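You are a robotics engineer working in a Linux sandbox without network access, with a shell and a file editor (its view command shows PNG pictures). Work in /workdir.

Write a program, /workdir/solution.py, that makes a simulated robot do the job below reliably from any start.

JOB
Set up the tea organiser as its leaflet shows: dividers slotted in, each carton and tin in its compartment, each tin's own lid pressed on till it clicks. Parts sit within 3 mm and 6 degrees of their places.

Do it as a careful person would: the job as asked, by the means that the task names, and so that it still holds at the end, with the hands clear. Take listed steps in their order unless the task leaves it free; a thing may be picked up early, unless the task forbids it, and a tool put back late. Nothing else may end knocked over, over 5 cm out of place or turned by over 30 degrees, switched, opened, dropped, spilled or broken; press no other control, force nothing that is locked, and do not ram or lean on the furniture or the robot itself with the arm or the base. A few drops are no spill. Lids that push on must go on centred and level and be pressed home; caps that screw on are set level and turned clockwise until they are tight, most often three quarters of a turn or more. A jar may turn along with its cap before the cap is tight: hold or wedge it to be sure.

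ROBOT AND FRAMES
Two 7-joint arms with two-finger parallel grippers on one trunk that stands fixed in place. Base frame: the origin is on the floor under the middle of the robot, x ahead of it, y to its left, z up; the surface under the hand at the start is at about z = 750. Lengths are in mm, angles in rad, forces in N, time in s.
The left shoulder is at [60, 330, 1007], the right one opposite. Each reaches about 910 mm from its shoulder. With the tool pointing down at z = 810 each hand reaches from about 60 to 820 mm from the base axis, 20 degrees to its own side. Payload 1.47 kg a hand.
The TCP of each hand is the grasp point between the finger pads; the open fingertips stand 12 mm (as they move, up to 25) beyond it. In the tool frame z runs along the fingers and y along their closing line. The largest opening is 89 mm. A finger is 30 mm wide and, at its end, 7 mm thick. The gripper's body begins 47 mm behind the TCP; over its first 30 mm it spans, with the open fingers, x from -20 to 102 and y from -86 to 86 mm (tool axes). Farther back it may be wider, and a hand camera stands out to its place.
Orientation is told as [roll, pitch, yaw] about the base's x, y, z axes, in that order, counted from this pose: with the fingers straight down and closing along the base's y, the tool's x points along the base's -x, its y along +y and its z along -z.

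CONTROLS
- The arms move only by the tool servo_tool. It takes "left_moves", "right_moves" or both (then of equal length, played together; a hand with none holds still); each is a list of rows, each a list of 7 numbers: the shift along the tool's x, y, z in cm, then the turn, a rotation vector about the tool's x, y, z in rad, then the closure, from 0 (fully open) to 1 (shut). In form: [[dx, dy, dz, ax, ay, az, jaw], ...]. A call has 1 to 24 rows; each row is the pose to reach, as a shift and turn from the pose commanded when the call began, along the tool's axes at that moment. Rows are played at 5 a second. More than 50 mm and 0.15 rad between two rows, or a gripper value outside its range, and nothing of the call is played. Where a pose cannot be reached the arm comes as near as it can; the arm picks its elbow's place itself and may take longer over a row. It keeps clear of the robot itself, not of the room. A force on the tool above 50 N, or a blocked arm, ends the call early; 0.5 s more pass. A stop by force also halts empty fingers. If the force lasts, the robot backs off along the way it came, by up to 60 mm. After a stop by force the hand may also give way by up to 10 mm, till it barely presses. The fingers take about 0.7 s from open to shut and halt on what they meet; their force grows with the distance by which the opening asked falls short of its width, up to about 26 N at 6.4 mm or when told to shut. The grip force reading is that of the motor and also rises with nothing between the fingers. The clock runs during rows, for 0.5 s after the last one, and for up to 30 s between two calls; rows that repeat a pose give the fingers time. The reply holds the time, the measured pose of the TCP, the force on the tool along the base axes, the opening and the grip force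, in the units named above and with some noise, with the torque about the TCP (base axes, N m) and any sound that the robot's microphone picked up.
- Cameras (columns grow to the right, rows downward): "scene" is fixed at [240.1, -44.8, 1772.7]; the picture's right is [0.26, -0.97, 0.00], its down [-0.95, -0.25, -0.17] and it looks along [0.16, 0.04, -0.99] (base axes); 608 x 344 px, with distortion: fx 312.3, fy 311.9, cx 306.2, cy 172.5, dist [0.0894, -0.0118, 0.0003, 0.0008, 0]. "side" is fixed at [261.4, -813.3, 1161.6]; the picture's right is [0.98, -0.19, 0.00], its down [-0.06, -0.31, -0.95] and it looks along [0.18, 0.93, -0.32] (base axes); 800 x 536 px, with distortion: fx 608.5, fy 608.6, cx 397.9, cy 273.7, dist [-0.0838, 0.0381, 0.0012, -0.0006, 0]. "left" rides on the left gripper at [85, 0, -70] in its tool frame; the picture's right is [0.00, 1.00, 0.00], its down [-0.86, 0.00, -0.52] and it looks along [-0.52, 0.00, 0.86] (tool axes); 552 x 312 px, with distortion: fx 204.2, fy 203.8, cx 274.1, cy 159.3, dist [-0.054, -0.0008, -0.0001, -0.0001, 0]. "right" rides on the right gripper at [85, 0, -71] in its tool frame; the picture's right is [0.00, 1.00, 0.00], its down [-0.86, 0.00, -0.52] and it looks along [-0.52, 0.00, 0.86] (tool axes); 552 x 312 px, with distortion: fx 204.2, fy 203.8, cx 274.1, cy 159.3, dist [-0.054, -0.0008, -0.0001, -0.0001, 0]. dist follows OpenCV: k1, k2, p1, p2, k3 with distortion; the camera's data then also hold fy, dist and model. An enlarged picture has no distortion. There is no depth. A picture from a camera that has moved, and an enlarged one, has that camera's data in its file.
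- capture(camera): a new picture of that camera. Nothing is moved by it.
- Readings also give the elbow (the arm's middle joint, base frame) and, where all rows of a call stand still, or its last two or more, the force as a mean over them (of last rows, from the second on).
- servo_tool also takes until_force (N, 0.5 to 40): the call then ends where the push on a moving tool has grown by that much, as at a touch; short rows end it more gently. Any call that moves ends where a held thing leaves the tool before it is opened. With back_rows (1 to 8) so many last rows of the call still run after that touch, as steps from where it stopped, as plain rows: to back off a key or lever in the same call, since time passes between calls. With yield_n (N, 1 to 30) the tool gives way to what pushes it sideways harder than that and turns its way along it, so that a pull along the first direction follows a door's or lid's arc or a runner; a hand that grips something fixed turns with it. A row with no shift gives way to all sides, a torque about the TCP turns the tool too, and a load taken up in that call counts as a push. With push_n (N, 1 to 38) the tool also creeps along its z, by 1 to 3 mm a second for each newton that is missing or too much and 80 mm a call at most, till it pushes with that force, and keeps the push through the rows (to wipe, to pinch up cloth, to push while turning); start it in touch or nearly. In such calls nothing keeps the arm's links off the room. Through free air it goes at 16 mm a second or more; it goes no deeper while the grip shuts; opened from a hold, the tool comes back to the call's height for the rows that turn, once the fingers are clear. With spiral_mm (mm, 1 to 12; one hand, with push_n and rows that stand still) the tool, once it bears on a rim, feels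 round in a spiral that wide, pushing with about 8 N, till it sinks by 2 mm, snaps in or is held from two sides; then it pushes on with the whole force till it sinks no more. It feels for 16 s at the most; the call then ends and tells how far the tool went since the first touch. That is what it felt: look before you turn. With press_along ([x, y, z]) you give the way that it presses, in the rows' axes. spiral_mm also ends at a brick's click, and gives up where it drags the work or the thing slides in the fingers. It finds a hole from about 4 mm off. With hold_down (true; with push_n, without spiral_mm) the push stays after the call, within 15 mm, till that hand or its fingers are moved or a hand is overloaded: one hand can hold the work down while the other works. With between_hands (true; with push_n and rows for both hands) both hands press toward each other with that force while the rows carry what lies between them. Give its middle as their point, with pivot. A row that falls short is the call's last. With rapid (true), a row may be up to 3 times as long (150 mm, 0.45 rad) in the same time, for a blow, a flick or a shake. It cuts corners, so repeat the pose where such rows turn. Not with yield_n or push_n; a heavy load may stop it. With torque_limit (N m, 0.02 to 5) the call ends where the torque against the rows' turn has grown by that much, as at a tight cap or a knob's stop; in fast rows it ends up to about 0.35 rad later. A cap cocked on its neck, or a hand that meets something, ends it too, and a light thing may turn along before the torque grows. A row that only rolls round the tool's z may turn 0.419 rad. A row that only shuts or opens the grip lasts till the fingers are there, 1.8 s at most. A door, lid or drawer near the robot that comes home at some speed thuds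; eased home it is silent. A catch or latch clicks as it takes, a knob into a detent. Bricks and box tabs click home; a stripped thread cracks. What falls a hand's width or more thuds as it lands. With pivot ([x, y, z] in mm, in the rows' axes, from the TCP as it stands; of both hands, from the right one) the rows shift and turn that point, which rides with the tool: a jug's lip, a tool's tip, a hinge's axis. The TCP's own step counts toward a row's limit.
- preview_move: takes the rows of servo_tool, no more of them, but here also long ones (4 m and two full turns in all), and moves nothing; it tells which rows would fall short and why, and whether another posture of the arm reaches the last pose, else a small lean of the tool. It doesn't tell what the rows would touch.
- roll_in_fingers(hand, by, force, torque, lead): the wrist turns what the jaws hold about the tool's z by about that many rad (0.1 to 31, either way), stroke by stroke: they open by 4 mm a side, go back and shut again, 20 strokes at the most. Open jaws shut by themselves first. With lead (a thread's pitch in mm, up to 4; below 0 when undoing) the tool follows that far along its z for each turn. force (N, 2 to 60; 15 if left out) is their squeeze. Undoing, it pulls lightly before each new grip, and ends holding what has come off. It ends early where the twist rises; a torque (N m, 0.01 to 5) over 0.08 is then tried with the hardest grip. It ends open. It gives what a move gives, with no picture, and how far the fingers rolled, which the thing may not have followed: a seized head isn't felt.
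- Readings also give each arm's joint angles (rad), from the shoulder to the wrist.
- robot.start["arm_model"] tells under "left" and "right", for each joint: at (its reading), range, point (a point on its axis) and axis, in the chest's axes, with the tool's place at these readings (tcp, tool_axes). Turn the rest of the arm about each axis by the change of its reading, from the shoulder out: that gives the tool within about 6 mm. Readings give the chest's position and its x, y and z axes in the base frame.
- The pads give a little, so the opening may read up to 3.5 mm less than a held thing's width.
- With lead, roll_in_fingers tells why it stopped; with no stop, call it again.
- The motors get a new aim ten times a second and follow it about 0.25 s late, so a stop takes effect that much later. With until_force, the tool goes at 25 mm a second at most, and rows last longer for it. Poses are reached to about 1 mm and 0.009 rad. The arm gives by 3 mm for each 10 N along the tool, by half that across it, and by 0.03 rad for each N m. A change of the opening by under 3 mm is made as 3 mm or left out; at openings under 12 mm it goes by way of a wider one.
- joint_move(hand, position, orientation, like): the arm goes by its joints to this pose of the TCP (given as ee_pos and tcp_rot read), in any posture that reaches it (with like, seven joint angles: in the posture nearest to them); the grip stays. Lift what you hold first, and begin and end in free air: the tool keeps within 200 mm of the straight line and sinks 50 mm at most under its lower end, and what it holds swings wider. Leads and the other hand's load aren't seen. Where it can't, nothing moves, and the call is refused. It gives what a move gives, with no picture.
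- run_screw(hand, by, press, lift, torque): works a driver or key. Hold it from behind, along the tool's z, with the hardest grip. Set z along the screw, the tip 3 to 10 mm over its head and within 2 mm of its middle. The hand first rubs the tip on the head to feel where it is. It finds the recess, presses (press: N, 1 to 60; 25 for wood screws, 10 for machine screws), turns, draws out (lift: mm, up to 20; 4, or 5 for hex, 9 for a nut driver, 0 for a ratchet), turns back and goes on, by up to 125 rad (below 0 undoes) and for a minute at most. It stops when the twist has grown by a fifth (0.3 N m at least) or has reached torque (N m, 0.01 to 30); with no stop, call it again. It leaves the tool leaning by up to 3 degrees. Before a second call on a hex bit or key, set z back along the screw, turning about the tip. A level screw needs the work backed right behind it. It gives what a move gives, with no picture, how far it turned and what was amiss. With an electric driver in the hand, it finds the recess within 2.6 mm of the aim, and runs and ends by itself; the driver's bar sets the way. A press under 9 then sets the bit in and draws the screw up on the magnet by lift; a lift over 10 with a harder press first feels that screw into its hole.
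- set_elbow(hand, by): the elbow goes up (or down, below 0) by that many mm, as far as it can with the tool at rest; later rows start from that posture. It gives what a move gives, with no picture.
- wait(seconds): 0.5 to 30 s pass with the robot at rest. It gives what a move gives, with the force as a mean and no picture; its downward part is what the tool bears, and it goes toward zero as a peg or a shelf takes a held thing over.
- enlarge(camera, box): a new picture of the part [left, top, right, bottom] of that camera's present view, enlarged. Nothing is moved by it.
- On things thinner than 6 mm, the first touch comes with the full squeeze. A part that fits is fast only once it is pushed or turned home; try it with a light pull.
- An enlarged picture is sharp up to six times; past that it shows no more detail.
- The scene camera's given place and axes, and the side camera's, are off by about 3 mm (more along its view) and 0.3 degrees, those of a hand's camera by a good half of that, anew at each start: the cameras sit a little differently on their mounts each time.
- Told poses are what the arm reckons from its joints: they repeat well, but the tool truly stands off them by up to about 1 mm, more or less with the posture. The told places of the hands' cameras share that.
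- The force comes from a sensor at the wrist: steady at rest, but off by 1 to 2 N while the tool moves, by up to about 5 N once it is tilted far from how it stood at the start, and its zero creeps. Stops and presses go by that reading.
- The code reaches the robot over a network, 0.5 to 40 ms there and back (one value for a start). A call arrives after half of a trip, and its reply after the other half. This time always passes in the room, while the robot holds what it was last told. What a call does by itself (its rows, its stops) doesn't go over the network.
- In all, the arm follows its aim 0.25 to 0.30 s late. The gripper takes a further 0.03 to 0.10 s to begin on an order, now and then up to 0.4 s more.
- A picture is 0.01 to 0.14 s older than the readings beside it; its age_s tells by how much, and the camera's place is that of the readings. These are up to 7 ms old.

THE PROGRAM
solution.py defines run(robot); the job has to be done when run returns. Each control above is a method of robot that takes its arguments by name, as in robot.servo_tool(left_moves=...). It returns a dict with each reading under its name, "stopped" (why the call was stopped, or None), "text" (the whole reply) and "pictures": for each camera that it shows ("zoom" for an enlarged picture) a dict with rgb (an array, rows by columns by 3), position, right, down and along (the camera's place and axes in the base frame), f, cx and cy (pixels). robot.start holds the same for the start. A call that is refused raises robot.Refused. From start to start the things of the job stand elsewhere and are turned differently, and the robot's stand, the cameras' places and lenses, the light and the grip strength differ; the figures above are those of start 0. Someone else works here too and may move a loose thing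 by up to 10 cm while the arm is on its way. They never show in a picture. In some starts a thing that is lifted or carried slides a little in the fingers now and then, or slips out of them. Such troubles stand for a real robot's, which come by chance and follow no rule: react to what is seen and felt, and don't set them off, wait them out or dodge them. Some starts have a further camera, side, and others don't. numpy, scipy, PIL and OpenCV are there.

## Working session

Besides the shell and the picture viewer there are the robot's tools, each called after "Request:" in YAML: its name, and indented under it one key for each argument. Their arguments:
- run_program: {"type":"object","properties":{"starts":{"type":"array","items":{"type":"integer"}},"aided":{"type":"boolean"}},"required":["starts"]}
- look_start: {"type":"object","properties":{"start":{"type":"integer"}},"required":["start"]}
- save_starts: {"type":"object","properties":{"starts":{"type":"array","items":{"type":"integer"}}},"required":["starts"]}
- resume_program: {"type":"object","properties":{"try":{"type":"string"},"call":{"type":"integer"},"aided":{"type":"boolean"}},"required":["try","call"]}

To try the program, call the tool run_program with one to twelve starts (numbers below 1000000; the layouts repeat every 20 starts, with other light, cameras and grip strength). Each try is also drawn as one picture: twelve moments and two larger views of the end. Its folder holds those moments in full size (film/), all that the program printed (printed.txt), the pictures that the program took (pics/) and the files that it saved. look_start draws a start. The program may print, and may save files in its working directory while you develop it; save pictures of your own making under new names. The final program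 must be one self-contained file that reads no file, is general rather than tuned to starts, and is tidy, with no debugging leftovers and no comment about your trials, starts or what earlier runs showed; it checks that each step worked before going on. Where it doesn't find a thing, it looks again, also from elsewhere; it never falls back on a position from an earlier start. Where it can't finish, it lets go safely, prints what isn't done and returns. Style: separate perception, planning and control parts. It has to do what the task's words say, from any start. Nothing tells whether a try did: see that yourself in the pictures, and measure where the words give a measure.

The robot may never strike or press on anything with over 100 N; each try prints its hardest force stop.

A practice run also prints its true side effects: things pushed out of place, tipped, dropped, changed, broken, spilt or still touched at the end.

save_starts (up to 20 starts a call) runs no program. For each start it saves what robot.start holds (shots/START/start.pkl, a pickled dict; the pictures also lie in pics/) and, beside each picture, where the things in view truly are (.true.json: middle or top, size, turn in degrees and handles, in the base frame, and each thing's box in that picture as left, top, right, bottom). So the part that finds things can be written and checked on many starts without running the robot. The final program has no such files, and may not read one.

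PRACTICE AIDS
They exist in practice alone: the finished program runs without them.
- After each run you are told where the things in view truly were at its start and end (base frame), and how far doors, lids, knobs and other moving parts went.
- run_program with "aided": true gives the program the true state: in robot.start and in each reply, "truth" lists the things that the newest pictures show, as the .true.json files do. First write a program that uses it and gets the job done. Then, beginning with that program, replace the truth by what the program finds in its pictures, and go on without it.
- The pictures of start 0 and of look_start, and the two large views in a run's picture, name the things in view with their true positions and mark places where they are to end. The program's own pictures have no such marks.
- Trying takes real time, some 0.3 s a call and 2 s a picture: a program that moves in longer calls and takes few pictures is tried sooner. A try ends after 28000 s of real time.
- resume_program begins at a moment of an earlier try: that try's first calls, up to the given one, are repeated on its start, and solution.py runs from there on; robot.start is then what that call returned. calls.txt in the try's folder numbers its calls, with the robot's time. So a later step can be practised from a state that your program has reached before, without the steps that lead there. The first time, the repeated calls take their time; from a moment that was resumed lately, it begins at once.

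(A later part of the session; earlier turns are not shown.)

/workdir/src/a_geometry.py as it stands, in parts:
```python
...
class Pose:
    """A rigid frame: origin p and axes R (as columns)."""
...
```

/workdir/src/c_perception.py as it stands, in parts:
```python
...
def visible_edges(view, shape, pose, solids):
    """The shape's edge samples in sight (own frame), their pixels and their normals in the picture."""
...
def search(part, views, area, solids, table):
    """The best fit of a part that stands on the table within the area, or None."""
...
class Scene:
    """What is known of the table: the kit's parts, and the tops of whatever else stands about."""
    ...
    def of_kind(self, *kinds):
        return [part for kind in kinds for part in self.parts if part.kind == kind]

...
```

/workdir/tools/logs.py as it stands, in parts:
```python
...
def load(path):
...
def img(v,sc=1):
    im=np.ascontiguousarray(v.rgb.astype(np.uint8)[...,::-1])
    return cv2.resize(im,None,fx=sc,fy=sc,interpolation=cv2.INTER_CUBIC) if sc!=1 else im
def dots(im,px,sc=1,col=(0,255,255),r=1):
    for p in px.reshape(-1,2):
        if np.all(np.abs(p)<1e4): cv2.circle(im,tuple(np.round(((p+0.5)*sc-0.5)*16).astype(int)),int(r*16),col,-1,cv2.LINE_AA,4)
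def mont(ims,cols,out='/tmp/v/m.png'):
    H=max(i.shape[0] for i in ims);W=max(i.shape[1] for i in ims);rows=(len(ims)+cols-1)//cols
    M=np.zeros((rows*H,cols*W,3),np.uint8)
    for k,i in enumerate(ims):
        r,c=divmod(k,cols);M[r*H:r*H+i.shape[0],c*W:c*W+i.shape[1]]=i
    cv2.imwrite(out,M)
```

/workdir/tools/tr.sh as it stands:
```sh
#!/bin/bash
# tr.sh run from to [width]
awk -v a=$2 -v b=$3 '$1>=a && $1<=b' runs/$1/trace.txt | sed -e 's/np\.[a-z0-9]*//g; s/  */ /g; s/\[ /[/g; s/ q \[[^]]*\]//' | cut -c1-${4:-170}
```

Request:
run_program:
  starts: [35,39,40,41,42,43]
  aided: true

```text
start 35: the program ran to its end; ended at 623 s after 383 calls; force stops 0; side effects: none; picture: runs/033_start35/film.png
truly, at the start (base frame, mm): tea organiser middle [445.0, 10.0, 771.0], turned -94.0 degrees; long divider middle [312.0, 55.0, 772.0], turned -80.0 degrees; short divider middle [243.0, 43.0, 772.0], turned -80.0 degrees; short divider middle [277.0, 49.0, 772.0], turned -80.0 degrees; red tea tin middle [377.0, -198.0, 783.0], turned -31.0 degrees; green tea tin middle [286.0, -114.0, 783.0], turned 36.0 degrees; blue tea tin middle [494.0, -172.0, 783.0], turned -31.0 degrees; sugar carton middle [411.0, 199.0, 794.0], turned 74.0 degrees; stirrer carton middle [589.0, 165.0, 806.0], turned 35.0 degrees; sweetener carton middle [327.0, 216.0, 784.0], turned -75.0 degrees; red tin lid middle [579.0, -118.0, 755.0], turned -107.0 degrees; green tin lid middle [597.0, -201.0, 755.0], turned -103.0 degrees; blue tin lid middle [606.0, 70.0, 755.0], turned 2.0 degrees; medium paper cup middle [453.0, 315.0, 789.0], turned -70.0 degrees; large paper cup middle [533.0, 390.0, 796.0], turned 98.0 degrees; small paper cup middle [560.0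, 290.0, 780.0], turned 98.0 degrees
truly, at the end (base frame, mm): tea organiser middle [445.0, 9.0, 771.0], turned -94.0 degrees; long divider middle [445.0, 9.0, 774.0], turned -94.0 degrees; short divider middle [443.0, -23.0, 774.0], turned -4.0 degrees; short divider middle [448.0, 41.0, 774.0], turned -4.0 degrees; red tea tin middle [417.0, 76.0, 789.0], turned -95.0 degrees; green tea tin middle [413.0, 12.0, 789.0], turned -93.0 degrees; blue tea tin middle [409.0, -54.0, 789.0], turned -93.0 degrees; sugar carton middle [482.0, 72.0, 800.0], turned 86.0 degrees; stirrer carton middle [479.0, 6.0, 812.0], turned -4.0 degrees; sweetener carton middle [473.0, -58.0, 790.0], turned -94.0 degrees; red tin lid middle [417.0, 76.0, 819.0], turned -81.0 degrees; green tin lid middle [413.0, 12.0, 819.0], turned -69.0 degrees; blue tin lid middle [409.0, -54.0, 819.0], turned -17.0 degrees; medium paper cup middle [413.0, 410.0, 789.0], turned -43.0 degrees; small paper cup middle [288.0, 460.0, 780.0], turned -43.0 degrees; large paper cup middle [293.0, 340.0, 796.0], turned -43.0 degrees
GRADE n 12 worst 1.7 mm 1 deg

calls 382 setbacks 0 real 418

start 39: the program ran to its end; ended at 649 s after 407 calls; force stops 0; side effects: none; picture: runs/033_start39/film.png
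truly, at the start (base frame, mm): tea organiser middle [566.0, -97.0, 771.0], turned -91.0 degrees; long divider middle [430.0, -141.0, 772.0], turned -81.0 degrees; short divider middle [361.0, -152.0, 772.0], turned -81.0 degrees; short divider middle [395.0, -147.0, 772.0], turned -81.0 degrees; red tea tin middle [515.0, -300.0, 783.0], turned -85.0 degrees; green tea tin middle [434.0, -319.0, 783.0], turned 169.0 degrees; blue tea tin middle [599.0, -282.0, 783.0], turned -109.0 degrees; sugar carton middle [427.0, 12.0, 794.0], turned 78.0 degrees; stirrer carton middle [473.0, 99.0, 806.0], turned 176.0 degrees; sweetener carton middle [356.0, 94.0, 784.0], turned -65.0 degrees; red tin lid middle [697.0, -13.0, 755.0], turned 17.0 degrees; green tin lid middle [684.0, -267.0, 755.0], turned 151.0 degrees; blue tin lid middle [693.0, -139.0, 755.0], turned -52.0 degrees; large paper cup middle [393.0, 240.0, 796.0], turned -43.0 degrees; divider stand middle [395.0, -147.0, 757.0], turned -81.0 degrees; medium paper cup middle [553.0, 215.0, 789.0], turned -70.0 degrees
truly, at the end (base frame, mm): tea organiser middle [566.0, -97.0, 771.0], turned -90.0 degrees; long divider middle [566.0, -97.0, 774.0], turned -90.0 degrees; short divider middle [566.0, -129.0, 774.0], turned 180.0 degrees; short divider middle [567.0, -65.0, 774.0], turned 0.0 degrees; red tea tin middle [534.0, -32.0, 789.0], turned -89.0 degrees; green tea tin middle [534.0, -96.0, 789.0], turned -91.0 degrees; blue tea tin middle [533.0, -162.0, 789.0], turned -89.0 degrees; sugar carton middle [600.0, -33.0, 800.0], turned 89.0 degrees; stirrer carton middle [598.0, -98.0, 812.0], turned 179.0 degrees; sweetener carton middle [598.0, -162.0, 790.0], turned -91.0 degrees; red tin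 lid middle [534.0, -32.0, 821.0], turned 160.0 degrees; green tin lid middle [534.0, -96.0, 819.0], turned 173.0 degrees; blue tin lid middle [533.0, -162.0, 819.0], turned -16.0 degrees; large paper cup middle [393.0, 495.0, 783.0], turned 47.0 degrees; small paper cup middle [388.0, 360.0, 780.0], turned -43.0 degrees; large paper cup middle [393.0, 240.0, 796.0], turned -43.0 degrees
GRADE n 12 worst 2.1 mm 1 deg

calls 406 setbacks 0 real 437

start 40: the program ran to its end; ended at 616 s after 404 calls; force stops 0; side effects: none; picture: runs/033_start40/film.png
truly, at the start (base frame, mm): tea organiser middle [472.0, -23.0, 771.0], turned -98.0 degrees; long divider middle [348.0, -39.0, 772.0], turned -89.0 degrees; short divider middle [278.0, -40.0, 772.0], turned -89.0 degrees; short divider middle [313.0, -39.0, 772.0], turned -89.0 degrees; red tea tin middle [396.0, -194.0, 783.0], turned -86.0 degrees; green tea tin middle [315.0, -190.0, 783.0], turned -168.0 degrees; blue tea tin middle [541.0, -197.0, 783.0], turned -113.0 degrees; sugar carton middle [502.0, 164.0, 794.0], turned -9.0 degrees; stirrer carton middle [625.0, 188.0, 806.0], turned 51.0 degrees; sweetener carton middle [382.0, 199.0, 784.0], turned 140.0 degrees; red tin lid middle [647.0, 96.0, 755.0], turned 58.0 degrees; green tin lid middle [636.0, -85.0, 755.0], turned -6.0 degrees; blue tin lid middle [650.0, -4.0, 755.0], turned 99.0 degrees; large paper cup middle [343.0, 340.0, 796.0], turned -43.0 degrees; medium paper cup middle [503.0, 315.0, 789.0], turned -70.0 degrees; divider stand middle [313.0, -39.0, 757.0], turned -89.0 degrees
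truly, at the end (base frame, mm): tea organiser middle [473.0, -23.0, 771.0], turned -98.0 degrees; long divider middle [473.0, -23.0, 774.0], turned -97.0 degrees; short divider middle [468.0, -55.0, 774.0], turned 172.0 degrees; short divider middle [477.0, 9.0, 774.0], turned -7.0 degrees; red tea tin middle [448.0, 46.0, 789.0], turned -99.0 degrees; green tea tin middle [440.0, -19.0, 789.0], turned -96.0 degrees; blue tea tin middle [432.0, -82.0, 789.0], turned -98.0 degrees; sugar carton middle [513.0, 36.0, 800.0], turned -7.0 degrees; stirrer carton middle [505.0, -28.0, 812.0], turned -8.0 degrees; sweetener carton middle [495.0, -92.0, 790.0], turned 83.0 degrees; red tin lid middle [448.0, 46.0, 819.0], turned 43.0 degrees; green tin lid middle [440.0, -19.0, 819.0], turned 9.0 degrees; blue tin lid middle [432.0, -82.0, 819.0], turned 106.0 degrees; small paper cup middle [338.0, 460.0, 780.0], turned -43.0 degrees; large paper cup middle [343.0, 340.0, 796.0], turned -43.0 degrees; medium paper cup middle [463.0, 410.0, 789.0], turned -43.0 degrees
truly, parts that move: pizza box right front ear turns from 90 (shut) to 0 (open) degrees: -0 at the start, -0 to -0 on the way, -0 at the end
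GRADE n 12 worst 1.9 mm 2 deg

calls 403 setbacks 0 real 398

start 41: the program ran to its end; ended at 666 s after 406 calls; force stops 0; side effects: none; picture: runs/033_start41/film.png
truly, at the start (base frame, mm): tea organiser middle [541.0, -6.0, 771.0], turned -91.0 degrees; long divider middle [421.0, -1.0, 772.0], turned -95.0 degrees; short divider middle [351.0, 5.0, 772.0], turned -95.0 degrees; short divider middle [386.0, 2.0, 772.0], turned -95.0 degrees; red tea tin middle [464.0, -177.0, 783.0], turned -50.0 degrees; green tea tin middle [375.0, -176.0, 783.0], turned 131.0 degrees; blue tea tin middle [566.0, -198.0, 783.0], turned -113.0 degrees; sugar carton middle [521.0, 168.0, 794.0], turned 111.0 degrees; stirrer carton middle [714.0, 187.0, 806.0], turned 94.0 degrees; sweetener carton middle [427.0, 224.0, 784.0], turned -127.0 degrees; red tin lid middle [694.0, -50.0, 755.0], turned -104.0 degrees; green tin lid middle [666.0, -162.0, 755.0], turned -109.0 degrees; blue tin lid middle [685.0, 45.0, 755.0], turned -8.0 degrees; large paper cup middle [393.0, 340.0, 796.0], turned -43.0 degrees; medium paper cup middle [553.0, 315.0, 789.0], turned -70.0 degrees; medium paper cup middle [513.0, 410.0, 789.0], turned -43.0 degrees
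truly, at the end (base frame, mm): tea organiser middle [542.0, -5.0, 771.0], turned -91.0 degrees; long divider middle [542.0, -5.0, 774.0], turned -91.0 degrees; short divider middle [542.0, -38.0, 774.0], turned 179.0 degrees; short divider middle [542.0, 27.0, 774.0], turned 179.0 degrees; red tea tin middle [510.0, 61.0, 789.0], turned -92.0 degrees; green tea tin middle [510.0, -4.0, 789.0], turned -91.0 degrees; blue tea tin middle [508.0, -71.0, 789.0], turned -89.0 degrees; sugar carton middle [574.0, 58.0, 800.0], turned 89.0 degrees; stirrer carton middle [575.0, -7.0, 812.0], turned 0.0 degrees; sweetener carton middle [572.0, -71.0, 790.0], turned 179.0 degrees; red tin lid middle [510.0, 61.0, 819.0], turned -53.0 degrees; green tin lid middle [510.0, -4.0, 819.0], turned -87.0 degrees; blue tin lid middle [508.0, -71.0, 819.0], turned -136.0 degrees; small paper cup middle [388.0, 460.0, 780.0], turned -43.0 degrees; large paper cup middle [393.0, 340.0, 796.0], turned -43.0 degrees; large paper cup middle [393.0, 595.0, 783.0], turned 46.0 degrees
GRADE n 12 worst 2.2 mm 2 deg

calls 405 setbacks 0 real 434

start 42: the program ran to its end; ended at 667 s after 297 calls; force stops 0; side effects: tea holder on the floor; tea long on the floor; tea cross1 on the floor; tea holder is still touched; picture: runs/033_start42/film.png
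truly, at the start (base frame, mm): tea organiser middle [526.0, 31.0, 771.0], turned -96.0 degrees; long divider middle [410.0, 5.0, 772.0], turned -92.0 degrees; short divider middle [340.0, 7.0, 772.0], turned -92.0 degrees; short divider middle [375.0, 6.0, 772.0], turned -92.0 degrees; red tea tin middle [480.0, -159.0, 783.0], turned 94.0 degrees; green tea tin middle [369.0, -147.0, 783.0], turned -56.0 degrees; blue tea tin middle [638.0, -185.0, 783.0], turned -25.0 degrees; sugar carton middle [702.0, 191.0, 794.0], turned -129.0 degrees; stirrer carton middle [622.0, 204.0, 806.0], turned 85.0 degrees; sweetener carton middle [390.0, 187.0, 784.0], turned 144.0 degrees; red tin lid middle [694.0, -41.0, 755.0], turned -60.0 degrees; green tin lid middle [410.0, -247.0, 755.0], turned -6.0 degrees; blue tin lid middle [679.0, 80.0, 755.0], turned -143.0 degrees; pizza square middle [645.0, -356.0, 769.0], turned -86.0 degrees; pizza square middle [645.0, -434.0, 769.0], turned -93.0 degrees; pizza square middle [725.0, -356.0, 769.0], turned -95.0 degrees
truly, at the end (base frame, mm): tea organiser middle [228.0, 43.0, 85.0], turned -170.0 degrees; long divider middle [230.0, 43.0, 87.0], turned -170.0 degrees; short divider middle [525.0, 74.0, 752.0], turned 83.0 degrees; short divider middle [365.0, 50.0, 2.0], turned -82.0 degrees; red tea tin middle [480.0, -159.0, 783.0], turned 94.0 degrees; green tea tin middle [369.0, -147.0, 783.0], turned -56.0 degrees; blue tea tin middle [638.0, -185.0, 783.0], turned -25.0 degrees; sugar carton middle [702.0, 191.0, 794.0], turned -129.0 degrees; stirrer carton middle [622.0, 204.0, 806.0], turned 85.0 degrees; sweetener carton middle [390.0, 187.0, 784.0], turned 144.0 degrees; red tin lid middle [694.0,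 -41.0, 755.0], turned -60.0 degrees; green tin lid middle [410.0, -247.0, 755.0], turned -6.0 degrees; blue tin lid middle [679.0, 80.0, 755.0], turned -143.0 degrees; small paper cup middle [388.0, 460.0, 780.0], turned -43.0 degrees; large paper cup middle [393.0, 340.0, 796.0], turned -43.0 degrees; large paper cup middle [393.0, 595.0, 783.0], turned 47.0 degrees
Stopped (right short divider: the fingers cannot get at it). Not done: right short divider, sweetener carton, sugar carton, stirrer carton, green tin, red tin, blue tin, green lid, red lid, blue lid.
OFF long divider [  -2.     0.3 -687. ] 43
OFF short divider [265.4  21.  -22. ] 90
OFF short divider [ 103.6   16.9 -772. ] 90
OFF red tea tin [-148.1  275.2   -6. ] 96.0
OFF green tea tin [-105.9  244.1   -6. ] 114.0
OFF blue tea tin [-429.2  328.2   -6. ] 145.0
OFF sugar carton [-427.5  -95.9   -6. ] 41.0
OFF stirrer carton [-416.  -122.6   -6. ] 15.0
OFF sweetener carton [-249.5 -146.2   -6. ] 44.0
OFF red tin lid [-379.3  196.1  -64. ] 3.715329075717631e-15
OFF green tin lid [-128.9  349.7  -64. ] 6.158931037119773e-15
OFF blue tin lid [-515.6   74.4  -64. ] 4.057764273380929e-17
GRADE n 12 worst 779.1 mm 145 deg
153 t0 right short divider it was not found
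179 t0 right short divider it was not found
201 t430 right short divider it slipped out of the fingers
216 t468 right short divider the fingers did not close on it
224 t0 right short divider the fingers cannot get at it
calls 292 setbacks 12 real 652

start 43: the program ran to its end; ended at 1849 s after 711 calls; force stops 0; side effects: none; picture: runs/033_start43/film.png
truly, at the start (base frame, mm): tea organiser middle [451.0, 6.0, 771.0], turned -89.0 degrees; long divider middle [333.0, 0.0, 772.0], turned -86.0 degrees; short divider middle [263.0, -5.0, 772.0], turned -86.0 degrees; short divider middle [298.0, -3.0, 772.0], turned -86.0 degrees; red tea tin middle [360.0, -234.0, 783.0], turned -143.0 degrees; green tea tin middle [262.0, -174.0, 783.0], turned -96.0 degrees; blue tea tin middle [456.0, -212.0, 783.0], turned 134.0 degrees; sugar carton middle [459.0, 225.0, 794.0], turned -96.0 degrees; stirrer carton middle [586.0, 187.0, 806.0], turned -79.0 degrees; sweetener carton middle [310.0, 191.0, 784.0], turned 6.0 degrees; red tin lid middle [546.0, -263.0, 755.0], turned 92.0 degrees; green tin lid middle [607.0, -115.0, 755.0], turned -42.0 degrees; blue tin lid middle [599.0, 101.0, 755.0], turned 156.0 degrees; medium paper cup middle [453.0, 315.0, 789.0], turned -70.0 degrees; small paper cup middle [560.0, 290.0, 780.0], turned 98.0 degrees; large paper cup middle [293.0, 340.0, 796.0], turned -43.0 degrees
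truly, at the end (base frame, mm): tea organiser middle [451.0, 6.0, 771.0], turned -89.0 degrees; long divider middle [451.0, 6.0, 774.0], turned -89.0 degrees; short divider middle [451.0, -26.0, 774.0], turned -179.0 degrees; short divider middle [451.0, 38.0, 774.0], turned 1.0 degrees; red tea tin middle [418.0, 71.0, 789.0], turned -87.0 degrees; green tea tin middle [417.0, 7.0, 789.0], turned -88.0 degrees; blue tea tin middle [420.0, -58.0, 789.0], turned -89.0 degrees; sugar carton middle [483.0, 70.0, 800.0], turned -89.0 degrees; stirrer carton middle [484.0, 6.0, 812.0], turned -89.0 degrees; sweetener carton middle [485.0, -59.0, 790.0], turned 1.0 degrees; red tin lid middle [546.0, -263.0, 755.0], turned 92.0 degrees; green tin lid middle [417.0, 7.0, 819.0], turned -20.0 degrees; blue tin lid middle [599.0, 101.0, 755.0], turned 156.0 degrees; medium paper cup middle [413.0, 410.0, 789.0], turned -43.0 degrees; small paper cup middle [288.0, 460.0, 780.0], turned -43.0 degrees; large paper cup middle [293.0, 340.0, 796.0], turned -43.0 degrees
Stopped (green lid: it was not found). Not done: green lid, red lid, blue lid.
OFF red tin lid [335.6 122.8 -64. ] 6.928213136079707e-15
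OFF blue tin lid [-157.4  182.1  -64. ] 9.824333979222986e-15
GRADE n 12 worst 363.1 mm 2 deg
329 t544 green lid it slipped out of the fingers
349 t0 green lid it was not found
367 t0 green lid it was not found
385 t0 green lid it was not found
403 t0 green lid it was not found
calls 710 setbacks 22 real 1545
```

View /workdir/runs/033_start42/film.png

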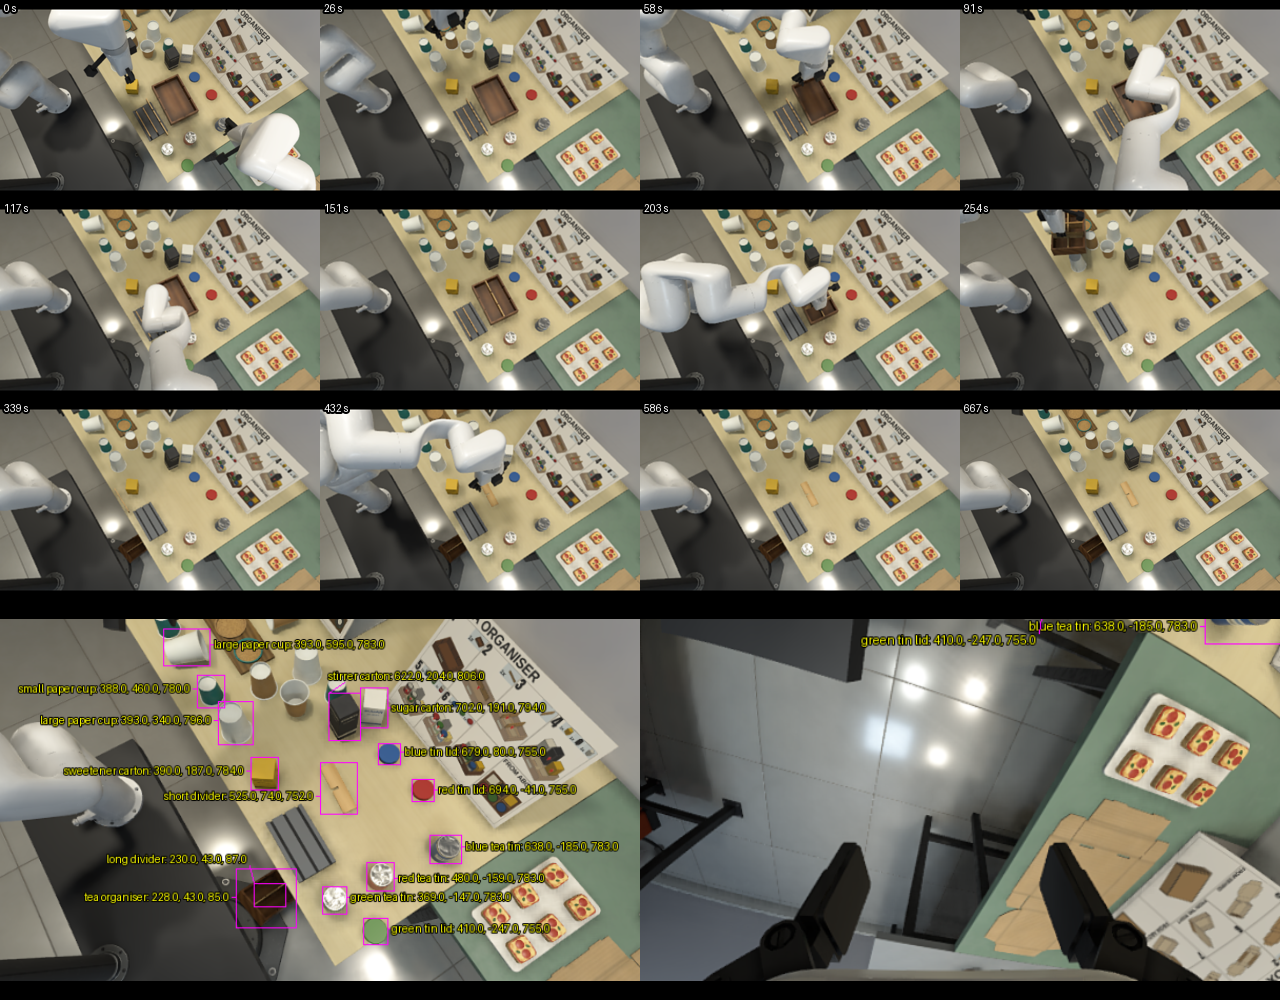

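```bash
cd /workdir && grep -n "plan_\|REFIND\|FAILED\|SETBACK" runs/033_start42/trace.txt | cut -d: -f2- | cut -c1-190 | head -32; tail -1 /tmp/cases_out2.txt
```

```text
53 t0 plan_move long divider(410.3 4.0 754.0|88.0 t0.0) -> plan R w5 gap 4.5 grip(-10.5 0.0 43.1|-0.0 t180.0) dir[ 0.  0. -1.]
84 t0 plan_move left short divider(375.3 5.2 754.0|88.0 t0.0) -> plan L w5 gap 4.5 grip(22.0 0.0 43.1|-0.0 t180.0) dir[ 0.  0. -1.]
107 t0 plan_move right short divider(340.3 6.4 754.0|88.0 t0.0) -> plan L w5 gap 4.5 grip(22.0 0.0 43.1|-0.0 t180.0) dir[ 0.  0. -1.]
127 t210 put left SETBACK it does not go in
132 t215 SETBACK refused joint_move [528.3739208388533, 81.3206821188165, 969.0] it found no way there; nothing moved
138 t0 REFIND organiser(526.4 31.4 750.0|-96.6 t0.0) False in None 5s err [  52.4   60.4 -150. ] true [474.0, -29.0, 921.0] 113.0 4
145 t248 SETBACK refused joint_move [470.0, 270.0, 1060.0] it found no way there; nothing moved
149 t0 SETBACK refused joint_move [275.0, 110.0, 1060.0] it found no way there; nothing moved
153 t0 REFIND organiser(526.4 31.4 750.0|-96.6 t0.0) False in None 13s err [ 272.4  -47.6 -233. ] true [254.0, 79.0, 1004.0] 90.0 5
153 t0 look_for organiser(526.4 31.4 750.0|-96.6 t0.0) SETBACK it was not found
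153 t0 put left SETBACK it was not found
153 t0 bring_home right short dividerNone SETBACK it was not found
153 t0 MOVE FAILED right short divider it was not found
153 t0 plan_set_down right short dividerNone -> (314.0 138.0 793.1|-90.0 t180.0)
168 t0 REFIND right short divider(314.9 159.6 750.8|-89.9 t0.3) False in None 8s err [1.  0.6 0.8] true [314.0, 159.0, 768.0] 90.0 0
179 t0 REFIND right short divider(314.9 159.6 750.8|-89.9 t0.3) False in None 21s err [1.  0.6 0.8] true [314.0, 159.0, 768.0] 90.0 0
179 t0 look_for right short divider(314.9 159.6 750.8|-89.9 t0.3) SETBACK it was not found
179 t0 MOVE FAILED right short divider it was not found
186 t0 REFIND right short divider(314.3 159.4 750.0|-90.0 t0.0) True in None 8s err [0.3 0.4 0. ] true [314.0, 159.0, 768.0] 90.0 0
186 t0 plan_move right short divider(314.3 159.4 750.0|-90.0 t0.0) -> plan L w5 gap 5.0 grip(22.0 0.0 43.1|-0.0 t180.0) dir[ 0.  0. -1.]
200 t424 SETBACK refused joint_move [499.8123412897232, 73.73397670021086, 969.0] it found no way there; nothing moved
201 t430 look_around left SETBACK it slipped out of the fingers
201 t430 look_for organiser(526.4 31.4 750.0|-96.6 t0.0) SETBACK it slipped out of the fingers
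201 t430 put left SETBACK it slipped out of the fingers
201 t430 bring_home right short dividerNone SETBACK it slipped out of the fingers
201 t430 MOVE FAILED right short divider it slipped out of the fingers
209 t0 REFIND right short divider(508.0 75.1 756.2|30.6 t87.5) True in None 7s err [ 0.8 -1.   5. ] true [525.0, 74.0, 752.0] 83.0 90
209 t0 plan_rescue right short divider(508.0 75.1 756.2|30.6 t87.5) -> plan L w36 gap 2.3 grip(-40.0 23.3 18.0|-0.0 t90.0) dir[-0. -1.  0.]
216 t468 take left right short divider(508.0 75.1 756.2|30.6 t87.5) SETBACK the fingers did not close on it
216 t468 rescue right short divider(508.0 75.1 756.2|30.6 t87.5) SETBACK the fingers did not close on it
216 t468 MOVE FAILED right short divider the fingers did not close on it
224 t0 REFIND right short divider(507.2 76.5 754.5|163.5 t90.0) True in None 7s err [0.1 0.4 2.5] true [525.0, 74.0, 752.0] 83.0 90
211 of 229
```

```bash
cd /workdir && tools/tr.sh 033_start42 114 133 215; echo; tools/tr.sh 033_start42 96 104 215 | grep " s l"
```

```text
114 t195 s l 1 {'until_force': 4.0} [341.1, 29.2, 797.5] [0.004, 0.0, 1.538] w 14.0 F [0.3, -0.3, 0.0] [0.02, 0.05, -0.01] 
115 t196 s l 2 [341.0, 29.2, 797.5] [0.004, 0.0, 1.538] w 4.8 F [0.2, -0.3, -0.1] [0.03, 0.03, -0.02] 
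115 t196 take left right short dividerNone -> None
116 t202 s l 24 [501.0, 2.0, 855.7] [0.005, 0.002, 3.028] w 4.8 F [0.0, -0.3, 0.0] [0.02, 0.0, -0.02] 
118 t0 locate_held -> fit(522.9 -0.8 812.2|173.5 t0.1) s0.67 n36
118 t0 LOAD right short divider change [-0.2 0.2 0. -0. 0. 0.1] err [0.9 -0.8 3.2] tilt 3 0.1
119 t0 sight organiser(526.4 31.1 750.0|-96.7 t0.0) -> True
119 t0 misfit [-0.15 0.31 0. 0.99 -2.02 3.49]
120 t203 s l 2 {'until_force': 4.0} [500.7, 2.4, 837.6] [0.005, 0.002, 3.028] w 4.8 F [0.0, -0.1, -0.2] [0.01, 0.0, -0.02] 
122 t0 locate_held -> fit(522.7 -0.4 794.1|173.5 t0.1) s0.64 n36
122 t0 LOAD right short divider change [-0. -0. -0. 0. -0. -0.] err [0.6 -0.4 3.1] tilt 3 0.1
123 t0 sight organiser(526.5 31.4 750.0|-96.7 t0.0) -> True
123 t0 misfit [0.24 0.4 -0.9 0.99 -2.02 2.99]
124 t204 s l 3 [500.6, 1.7, 838.9] [0.005, 0.002, 3.028] w 4.8 F [0.1, -0.2, -0.2] [0.02, 0.03, -0.02] 
125 t0 sight organiser(526.4 31.4 750.0|-96.6 t0.0) -> True
125 t0 misfit [0.1 -0.24 0.4 0.99 -2.01 2.72]
126 t209 s l 24 {'until_force': 4.0} [501.3, 1.3, 814.1] [0.004, 0.007, 3.028] w 4.8 F [-0.1, -0.1, -0.4] [-0.02, -0.19, -0.04] stopped in row 21 (left hand): the force on the tool changed by as much as was asked; t
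127 t210 s l 12 {'until_force': 4.0} [500.9, 1.7, 813.7] [0.005, 0.005, 3.026] w 4.8 F [0.0, -0.1, -0.4] [0.01, -0.13, -0.05] stopped in row 4 (left hand): the force on the tool changed by as much as was asked; the 
127 t210 put left SETBACK it does not go in
128 t212 s l 6 [500.5, 1.3, 856.0] [0.002, -0.009, 3.03] w 4.8 F [0.1, -0.3, -3.2] [-0.06, 0.09, -0.02] 
130 t0 locate_held -> fit(522.1 -1.3 812.3|173.7 t0.5) s0.69 n36
130 t0 LOAD right short divider change [-0. -0. 0. 0. -0. 0.1] err [0.2 -0.4 3.3] tilt 4 0.5
131 t0 sight organiser(526.4 31.4 750.0|-96.6 t0.0) -> False
132 t215 s l 9 [501.4, 1.4, 967.0] [0.002, -0.007, 3.03] w 4.8 F [0.2, -0.4, -3.0] [-0.05, 0.1, -0.03] 
132 t215 SETBACK refused joint_move [528.3739208388533, 81.3206821188165, 969.0] it found no way there; nothing moved
133 t220 s l 24 [529.2, 80.9, 969.5] [-0.002, 0.006, -1.532] w 4.8 F [0.1, -0.2, -2.9] [-0.02, -0.09, -0.02] 

97 t171 s l 2 {'until_force': 4.0} [508.2, 66.8, 838.4] [0.002, 0.002, 3.018] w 4.8 F [0.0, -0.3, 0.0] [0.03, -0.02, -0.03] 
101 t173 s l 3 [508.9, 66.4, 837.8] [0.002, 0.002, 3.025] w 4.8 F [0.1, -0.1, 0.0] [0.01, 0.0, -0.04] 
103 t178 s l 24 {'until_force': 4.0} [508.6, 66.7, 805.0] [0.002, 0.002, 3.025] w 4.8 F [0.1, -0.2, 0.0] [0.02, 0.01, -0.03] 
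104 t180 s l 6 {'until_force': 4.0} [509.0, 66.8, 799.3] [0.002, 0.002, 3.025] w 4.8 F [0.1, -0.3, 0.6] [0.03, 0.02, -0.02] stopped in row 6 (left hand): the force on the tool changed by as much as was asked; the co
```

```bash
cd /workdir && for f in runs/02[2-9]*/trace.txt runs/03*/trace.txt; do grep -B1 "LOAD.*divider" $f | paste - - - 2>/dev/null >/dev/null; awk -v f=$f '/locate_held/{s=$(NF-1)" "$NF} /LOAD.*divider/{print f,s,$0}' $f; done > /tmp/loads.txt; wc -l < /tmp/loads.txt; grep -v "tilt 0 " /tmp/loads.txt | sed 's/runs.//; s/.trace.txt//; s/  */ /g' | cut -c1-170; echo; grep "tilt 0 " /tmp/loads.txt | awk '{print $2}' | tr -d s | sort -n | awk '{a[NR]=$1}END{print a[1],a[int(NR*.05)],a[int(NR*.25)],a[int(NR*.5)],a[NR]}'; grep "tilt 0 " /tmp/loads.txt | python3 -c "
import sys,re
for l in sys.stdin:
    e=[float(x) for x in re.search(r'err \[(.*?)\]',l).group(1).split()]
    c=[float(x) for x in re.search(r'change \[(.*?)\]',l).group(1).split()]
    if abs(e[2])>1.3 or abs(c[0])>1: print(' '.join(l.split())[5:170])"
cat > /tmp/v4.py <<'E'
import sys;sys.path.insert(0,'/workdir/tools')
from logs import *
V,T=load('/workdir/runs/033_start42/log.pkl');S=Scene();ims=[]
for v in V:
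    if v.call in(94,95,117,118) and v.tag=='measure_load' or (v.call in(94,95,117,118)):
        im=img(v);shape=S.of_kind('divider')[1].shape;P=v.tool@Pose(*v.load)
        dots(im,visible_edges(v,shape,P,())[1]);ims.append(im);print(v.call,v.tag,v.size)
mont(ims,2)
E
python3 /tmp/v4.py
```

```text
336
022_start12 s1.00 n44 61 t0 LOAD long divider change [ 0. 0. 0. -0. -0. 0.] err [-0.7 0. -0. ] tilt 1 0.2
022_start9 s0.41 n37 118 t0 LOAD left short divider change [0. 0. 0. 0. 0. 0.] err [45.8 -1.9 -0.8] tilt 1 0.5
022_start9 s0.43 n46 142 t0 LOAD left short divider change [0. 0. 0. 0. 0. 0.] err [46.3 -1.2 -1. ] tilt 1 0.2
022_start9 s0.37 n46 146 t0 LOAD left short divider change [0. 0. 0. 0. 0. 0.] err [46.5 -1.6 -1.2] tilt 1 0.1
022_start9 s0.46 n46 155 t0 LOAD left short divider change [0. 0. 0. 0. 0. 0.] err [46.7 -2.2 -1.4] tilt 1 0.2
022_start9 s0.33 n46 159 t0 LOAD left short divider change [0. 0. 0. 0. 0. 0.] err [46.5 -2.4 -1.3] tilt 1 0.1
023_start12 s0.85 n34 85 t0 LOAD left short divider change [ 0.3 0.2 0. -0. 0. -0.2] err [ 0.9 -0.1 2.6] tilt 3 0.0
023_start12 s0.82 n34 89 t0 LOAD left short divider change [-0. 0. 0. -0. 0. -0.] err [0.7 0. 2.8] tilt 3 0.0
023_start12 s0.85 n34 101 t0 LOAD left short divider change [-0. -0. 0. -0. 0. 0.] err [0.5 0.1 2.6] tilt 3 0.1
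023_start12 s0.64 n36 105 t0 LOAD left short divider change [-0.5 0. -0. -0. 0. 0. ] err [0.4 0.1 2.5] tilt 3 0.2
023_start9 s0.89 n38 106 t0 LOAD left short divider change [ 0.4 0.9 0. -0. -0. -0. ] err [-0.4 -0.6 0. ] tilt 1 0.1
023_start9 s0.82 n38 111 t0 LOAD left short divider change [-0.8 0.1 0. -0. -0. -0. ] err [-0.1 -0.2 0.5] tilt 1 0.2
023_start9 s0.68 n34 134 t0 LOAD right short divider change [ 0.3 0.1 -0. -0. -0. 0.3] err [-0.3 -1.2 2. ] tilt 3 0.0
023_start9 s0.69 n35 139 t0 LOAD right short divider change [ 0.2 -0. -0. -0. -0. 0. ] err [ 0.3 -1.1 1.5] tilt 3 0.0
023_start9 s0.65 n34 148 t0 LOAD right short divider change [-0. 0. 0. 0. -0. -0.] err [-0.5 -0.8 1.9] tilt 3 0.4
023_start9 s0.65 n34 152 t0 LOAD right short divider change [ 0. -0. 0. -0. -0. 0.] err [-0.3 -1.3 1.3] tilt 3 0.4
024_start0 s0.88 n48 93 t0 LOAD long divider change [ 0.5 0.1 -0. 0. 0. 0.5] err [-1. -0.7 3. ] tilt 1 0.1
024_start0 s1.00 n48 97 t0 LOAD long divider change [-0. 0. -0. 0. 0. 0.1] err [-0.9 -0.6 2.7] tilt 1 0.1
024_start0 s1.00 n48 110 t0 LOAD long divider change [-0.1 -0. -0. 0. 0. -0. ] err [-0.8 -0.5 2.5] tilt 1 0.3
024_start0 s1.00 n48 114 t0 LOAD long divider change [-0. 0. -0. -0. 0. 0.] err [-0.8 -0.5 2.9] tilt 1 0.3
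024_start0 s0.69 n36 249 t0 LOAD right short divider change [ 0.5 0.4 0. -0. 0. 0. ] err [ 1.2 -0.2 1.7] tilt 3 0.1
024_start0 s0.72 n36 253 t0 LOAD right short divider change [ 0.1 0. 0. -0. 0. 0. ] err [1.1 0.3 1.1] tilt 2 0.1
024_start2 s0.76 n68 128 t0 LOAD long divider change [ 0.4 0. 0. 0. -0. -0.1] err [ 0.5 2.8 -4.3] tilt 10 0.3
024_start2 s0.82 n68 132 t0 LOAD long divider change [-0. 0. 0. -0. -0. 0.] err [ 0.3 3.3 -3.7] tilt 10 0.5
027_start0 s0.67 n36 115 t0 LOAD right short divider change [-0.4 -0.5 0. 0. 0. 0.1] err [1.2 0.5 2.2] tilt 3 0.3
027_start0 s0.83 n36 120 t0 LOAD right short divider change [ 0.5 -0. 0. 0. 0. -0. ] err [0.9 0.4 2.9] tilt 3 0.2
027_start0 s0.83 n36 127 t0 LOAD right short divider change [-0. 0. 0. -0. 0. 0.] err [1.5 0.3 2.3] tilt 3 0.3
027_start0 s0.83 n36 132 t0 LOAD right short divider change [-0. -0. 0. 0. 0. -0.] err [1.8 0.7 3.2] tilt 3 0.3
027_start1 s0.89 n38 90 t0 LOAD left short divider change [-0.6 -0.1 0. 0. 0. -0.4] err [0.4 0.7 1.3] tilt 2 0.1
027_start1 s0.89 n38 94 t0 LOAD left short divider change [-0. 0. 0. 0. 0. -0.1] err [0.1 0.2 1.4] tilt 2 0.2
027_start1 s0.97 n38 111 t0 LOAD left short divider change [ 0.1 -0.1 0. -0. 0. 0. ] err [-0.3 0.7 1.7] tilt 1 0.2
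027_start1 s0.97 n38 115 t0 LOAD left short divider change [ 0. 0. 0. 0. 0. -0.1] err [0.6 1.2 0.9] tilt 1 0.2
028_start23 s1.00 n45 125 t0 LOAD left short divider change [-0.9 -0.3 0. -0. 0. 0.6] err [-0.8 -0.7 -0.4] tilt 2 0.1
028_start23 s1.00 n45 129 t0 LOAD left short divider change [ 0. 0.1 0. 0. 0. -0.1] err [-0.6 -0.4 -0.2] tilt 2 0.1
028_start26 s0.87 n39 93 t0 LOAD left short divider change [ 0.1 0.5 -0. 0. 0. 0.5] err [-1.7 0.4 -1.1] tilt 1 0.3
028_start30 s0.66 n35 141 t0 LOAD right short divider change [-0.4 -0.1 0. 0. 0. 0.1] err [ 0.1 -0.1 4.5] tilt 2 0.7
028_start30 s0.66 n35 146 t0 LOAD right short divider change [ 0. 0. 0. -0. -0. -0.] err [-0.1 -0. 4.5] tilt 2 0.7
029_start47 s1.00 n56 56 t0 LOAD long divider change [ 0.1 0.9 0. -0. 0. -0.1] err [0.2 1.1 0.2] tilt 1 0.4
030_start30 s0.51 n43 137 t0 LOAD right short divider change [ 0.1 0.1 0. -0. 0. -0.1] err [0.2 0.2 2.6] tilt 1 0.4
030_start30 s0.82 n34 141 t0 LOAD right short divider change [ 0.1 0.3 0. -0. 0. -0.3] err [0.4 0.1 2.8] tilt 1 0.4
032_start38 s0.78 n36 91 t0 LOAD left short divider change [-0.8 -0.2 0. -0. 0. -0.1] err [-0.4 -1.5 -0.4] tilt 1 0.1
032_start38 s0.97 n36 95 t0 LOAD left short divider change [ 0. -0. -0. 0. -0. -0.] err [-0.3 -1.5 -0.2] tilt 1 0.1
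032_start38 s0.92 n38 121 t0 LOAD right short divider change [-0.1 0.5 0. 0. 0. -0.5] err [ 0.1 -0.2 -0. ] tilt 1 0.1
032_start38 s0.84 n38 125 t0 LOAD right short divider change [ 0. 0.1 0. -0. 0. -0. ] err [-0.9 -1.4 -0.1] tilt 1 0.1
033_start42 s0.67 n36 118 t0 LOAD right short divider change [-0.2 0.2 0. -0. 0. 0.1] err [ 0.9 -0.8 3.2] tilt 3 0.1
033_start42 s0.64 n36 122 t0 LOAD right short divider change [-0. -0. -0. 0. -0. -0.] err [ 0.6 -0.4 3.1] tilt 3 0.1
033_start42 s0.69 n36 130 t0 LOAD right short divider change [-0. -0. 0. 0. -0. 0.1] err [ 0.2 -0.4 3.3] tilt 4 0.5

0.26 0.53 0.88 1.00 1.00
022_start11/trace.txt s1.00 n46 61 t0 LOAD long divider change [-1.2 0. -0. -0. -0. 0. ] err [ 0.3 -0.1 -0.3] tilt 0 0.2
022_start15/trace.txt s0.97 n58 61 t0 LOAD long divider change [ 1.9 0.1 -0. -0. 0. -0. ] err [ 0.5 2.4 -0.1] tilt 0 0.1
022_start9/trace.txt s0.43 n46 102 t0 LOAD left short divider change [0. 0. 0. 0. 0. 0.] err [46.7 -2.2 -1.4] tilt 0 0.2
022_start9/trace.txt s0.37 n46 106 t0 LOAD left short divider change [0. 0. 0. 0. 0. 0.] err [45.9 -1.9 -1.8] tilt 0 0.3
022_start9/trace.txt s0.26 n46 131 t0 LOAD left short divider change [0. 0. 0. 0. 0. 0.] err [46.7 -1.9 -1.4] tilt 0 0.1
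023_start18/trace.txt s0.63 n63 61 t0 LOAD long divider change [ 0. -0.1 -0. -0. -0. 0.1] err [-1.8 -1.3 -1.4] tilt 0 0.1
023_start18/trace.txt s0.57 n35 97 t0 LOAD left short divider change [-0.8 0.2 0. 0. 0. -0.3] err [-1.4 -2.7 -1.7] tilt 0 0.2
023_start18/trace.txt s1.00 n36 119 t0 LOAD right short divider change [-0.2 0.3 -0. -0. -0. 0.1] err [-2.3 -0.9 -2.1] tilt 0 0.1
023_start18/trace.txt s1.00 n36 123 t0 LOAD right short divider change [ 0. 0. -0. -0. -0. 0.] err [-2.3 -1.1 -2.1] tilt 0 0.1
023_start9/trace.txt s0.75 n71 59 t0 LOAD long divider change [-0. 0. -0. 0. 0. -0.1] err [-2.1 -2.1 -1.4] tilt 0 0.1
024_start2/trace.txt s0.74 n66 108 t0 LOAD long divider change [-2.9 0.6 0. -0. -0. 0. ] err [ 0.2 2.5 -0.4] tilt 0 0.1
024_start2/trace.txt s1.00 n52 165 t0 LOAD long divider change [-1.9 0.3 0. -0. -0. 0. ] err [ 0.1 1.8 -0.1] tilt 0 0.2
024_start2/trace.txt s1.00 n51 170 t0 LOAD long divider change [ 1.7 -0. -0. -0. -0. 0. ] err [ 0.3 -0.4 -0. ] tilt 0 0.1
024_start2/trace.txt s0.82 n38 294 t0 LOAD right short divider change [ 1.2 0.8 -0. 0. 0. 0.3] err [-1.2 -0.4 -0.2] tilt 0 0.2
027_start4/trace.txt s0.82 n57 55 t0 LOAD long divider change [-0.5 -0. -0. -0. 0. 0. ] err [-0.6 -1. 1.5] tilt 0 0.2
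027_start4/trace.txt s0.88 n57 59 t0 LOAD long divider change [-0. -0. -0. -0. 0. -0.] err [-0.2 -0.8 1.4] tilt 0 0.1
030_start28/trace.txt s0.66 n53 57 t0 LOAD long divider change [-1.3 0.2 0. 0. 0. 0.1] err [ 0.6 -0.6 0. ] tilt 0 0.1
030_start28/trace.txt s0.71 n52 62 t0 LOAD long divider change [ 1.5 0.1 -0. -0. 0. 0.2] err [0.4 0.2 0.1] tilt 0 0.1
030_start30/trace.txt s1.00 n45 58 t0 LOAD long divider change [ 2.2 0.6 0. 0. 0. -0.2] err [0.3 0.3 0.2] tilt 0 0.4
033_start35/trace.txt s0.66 n80 64 t0 LOAD long divider change [-5.9 -0.6 -0. -0. -0. 0.1] err [-0.4 -6.2 -0.5] tilt 0 0.1
033_start35/trace.txt s0.77 n61 69 t0 LOAD long divider change [ 6. -0.2 -0. -0. 0. -0.2] err [ 0.5 -0.1 0.2] tilt 0 0.1
94 measure_load [552 315]
95 measure_load [552 315]
117 measure_load [552 315]
118 measure_load [552 315]
```

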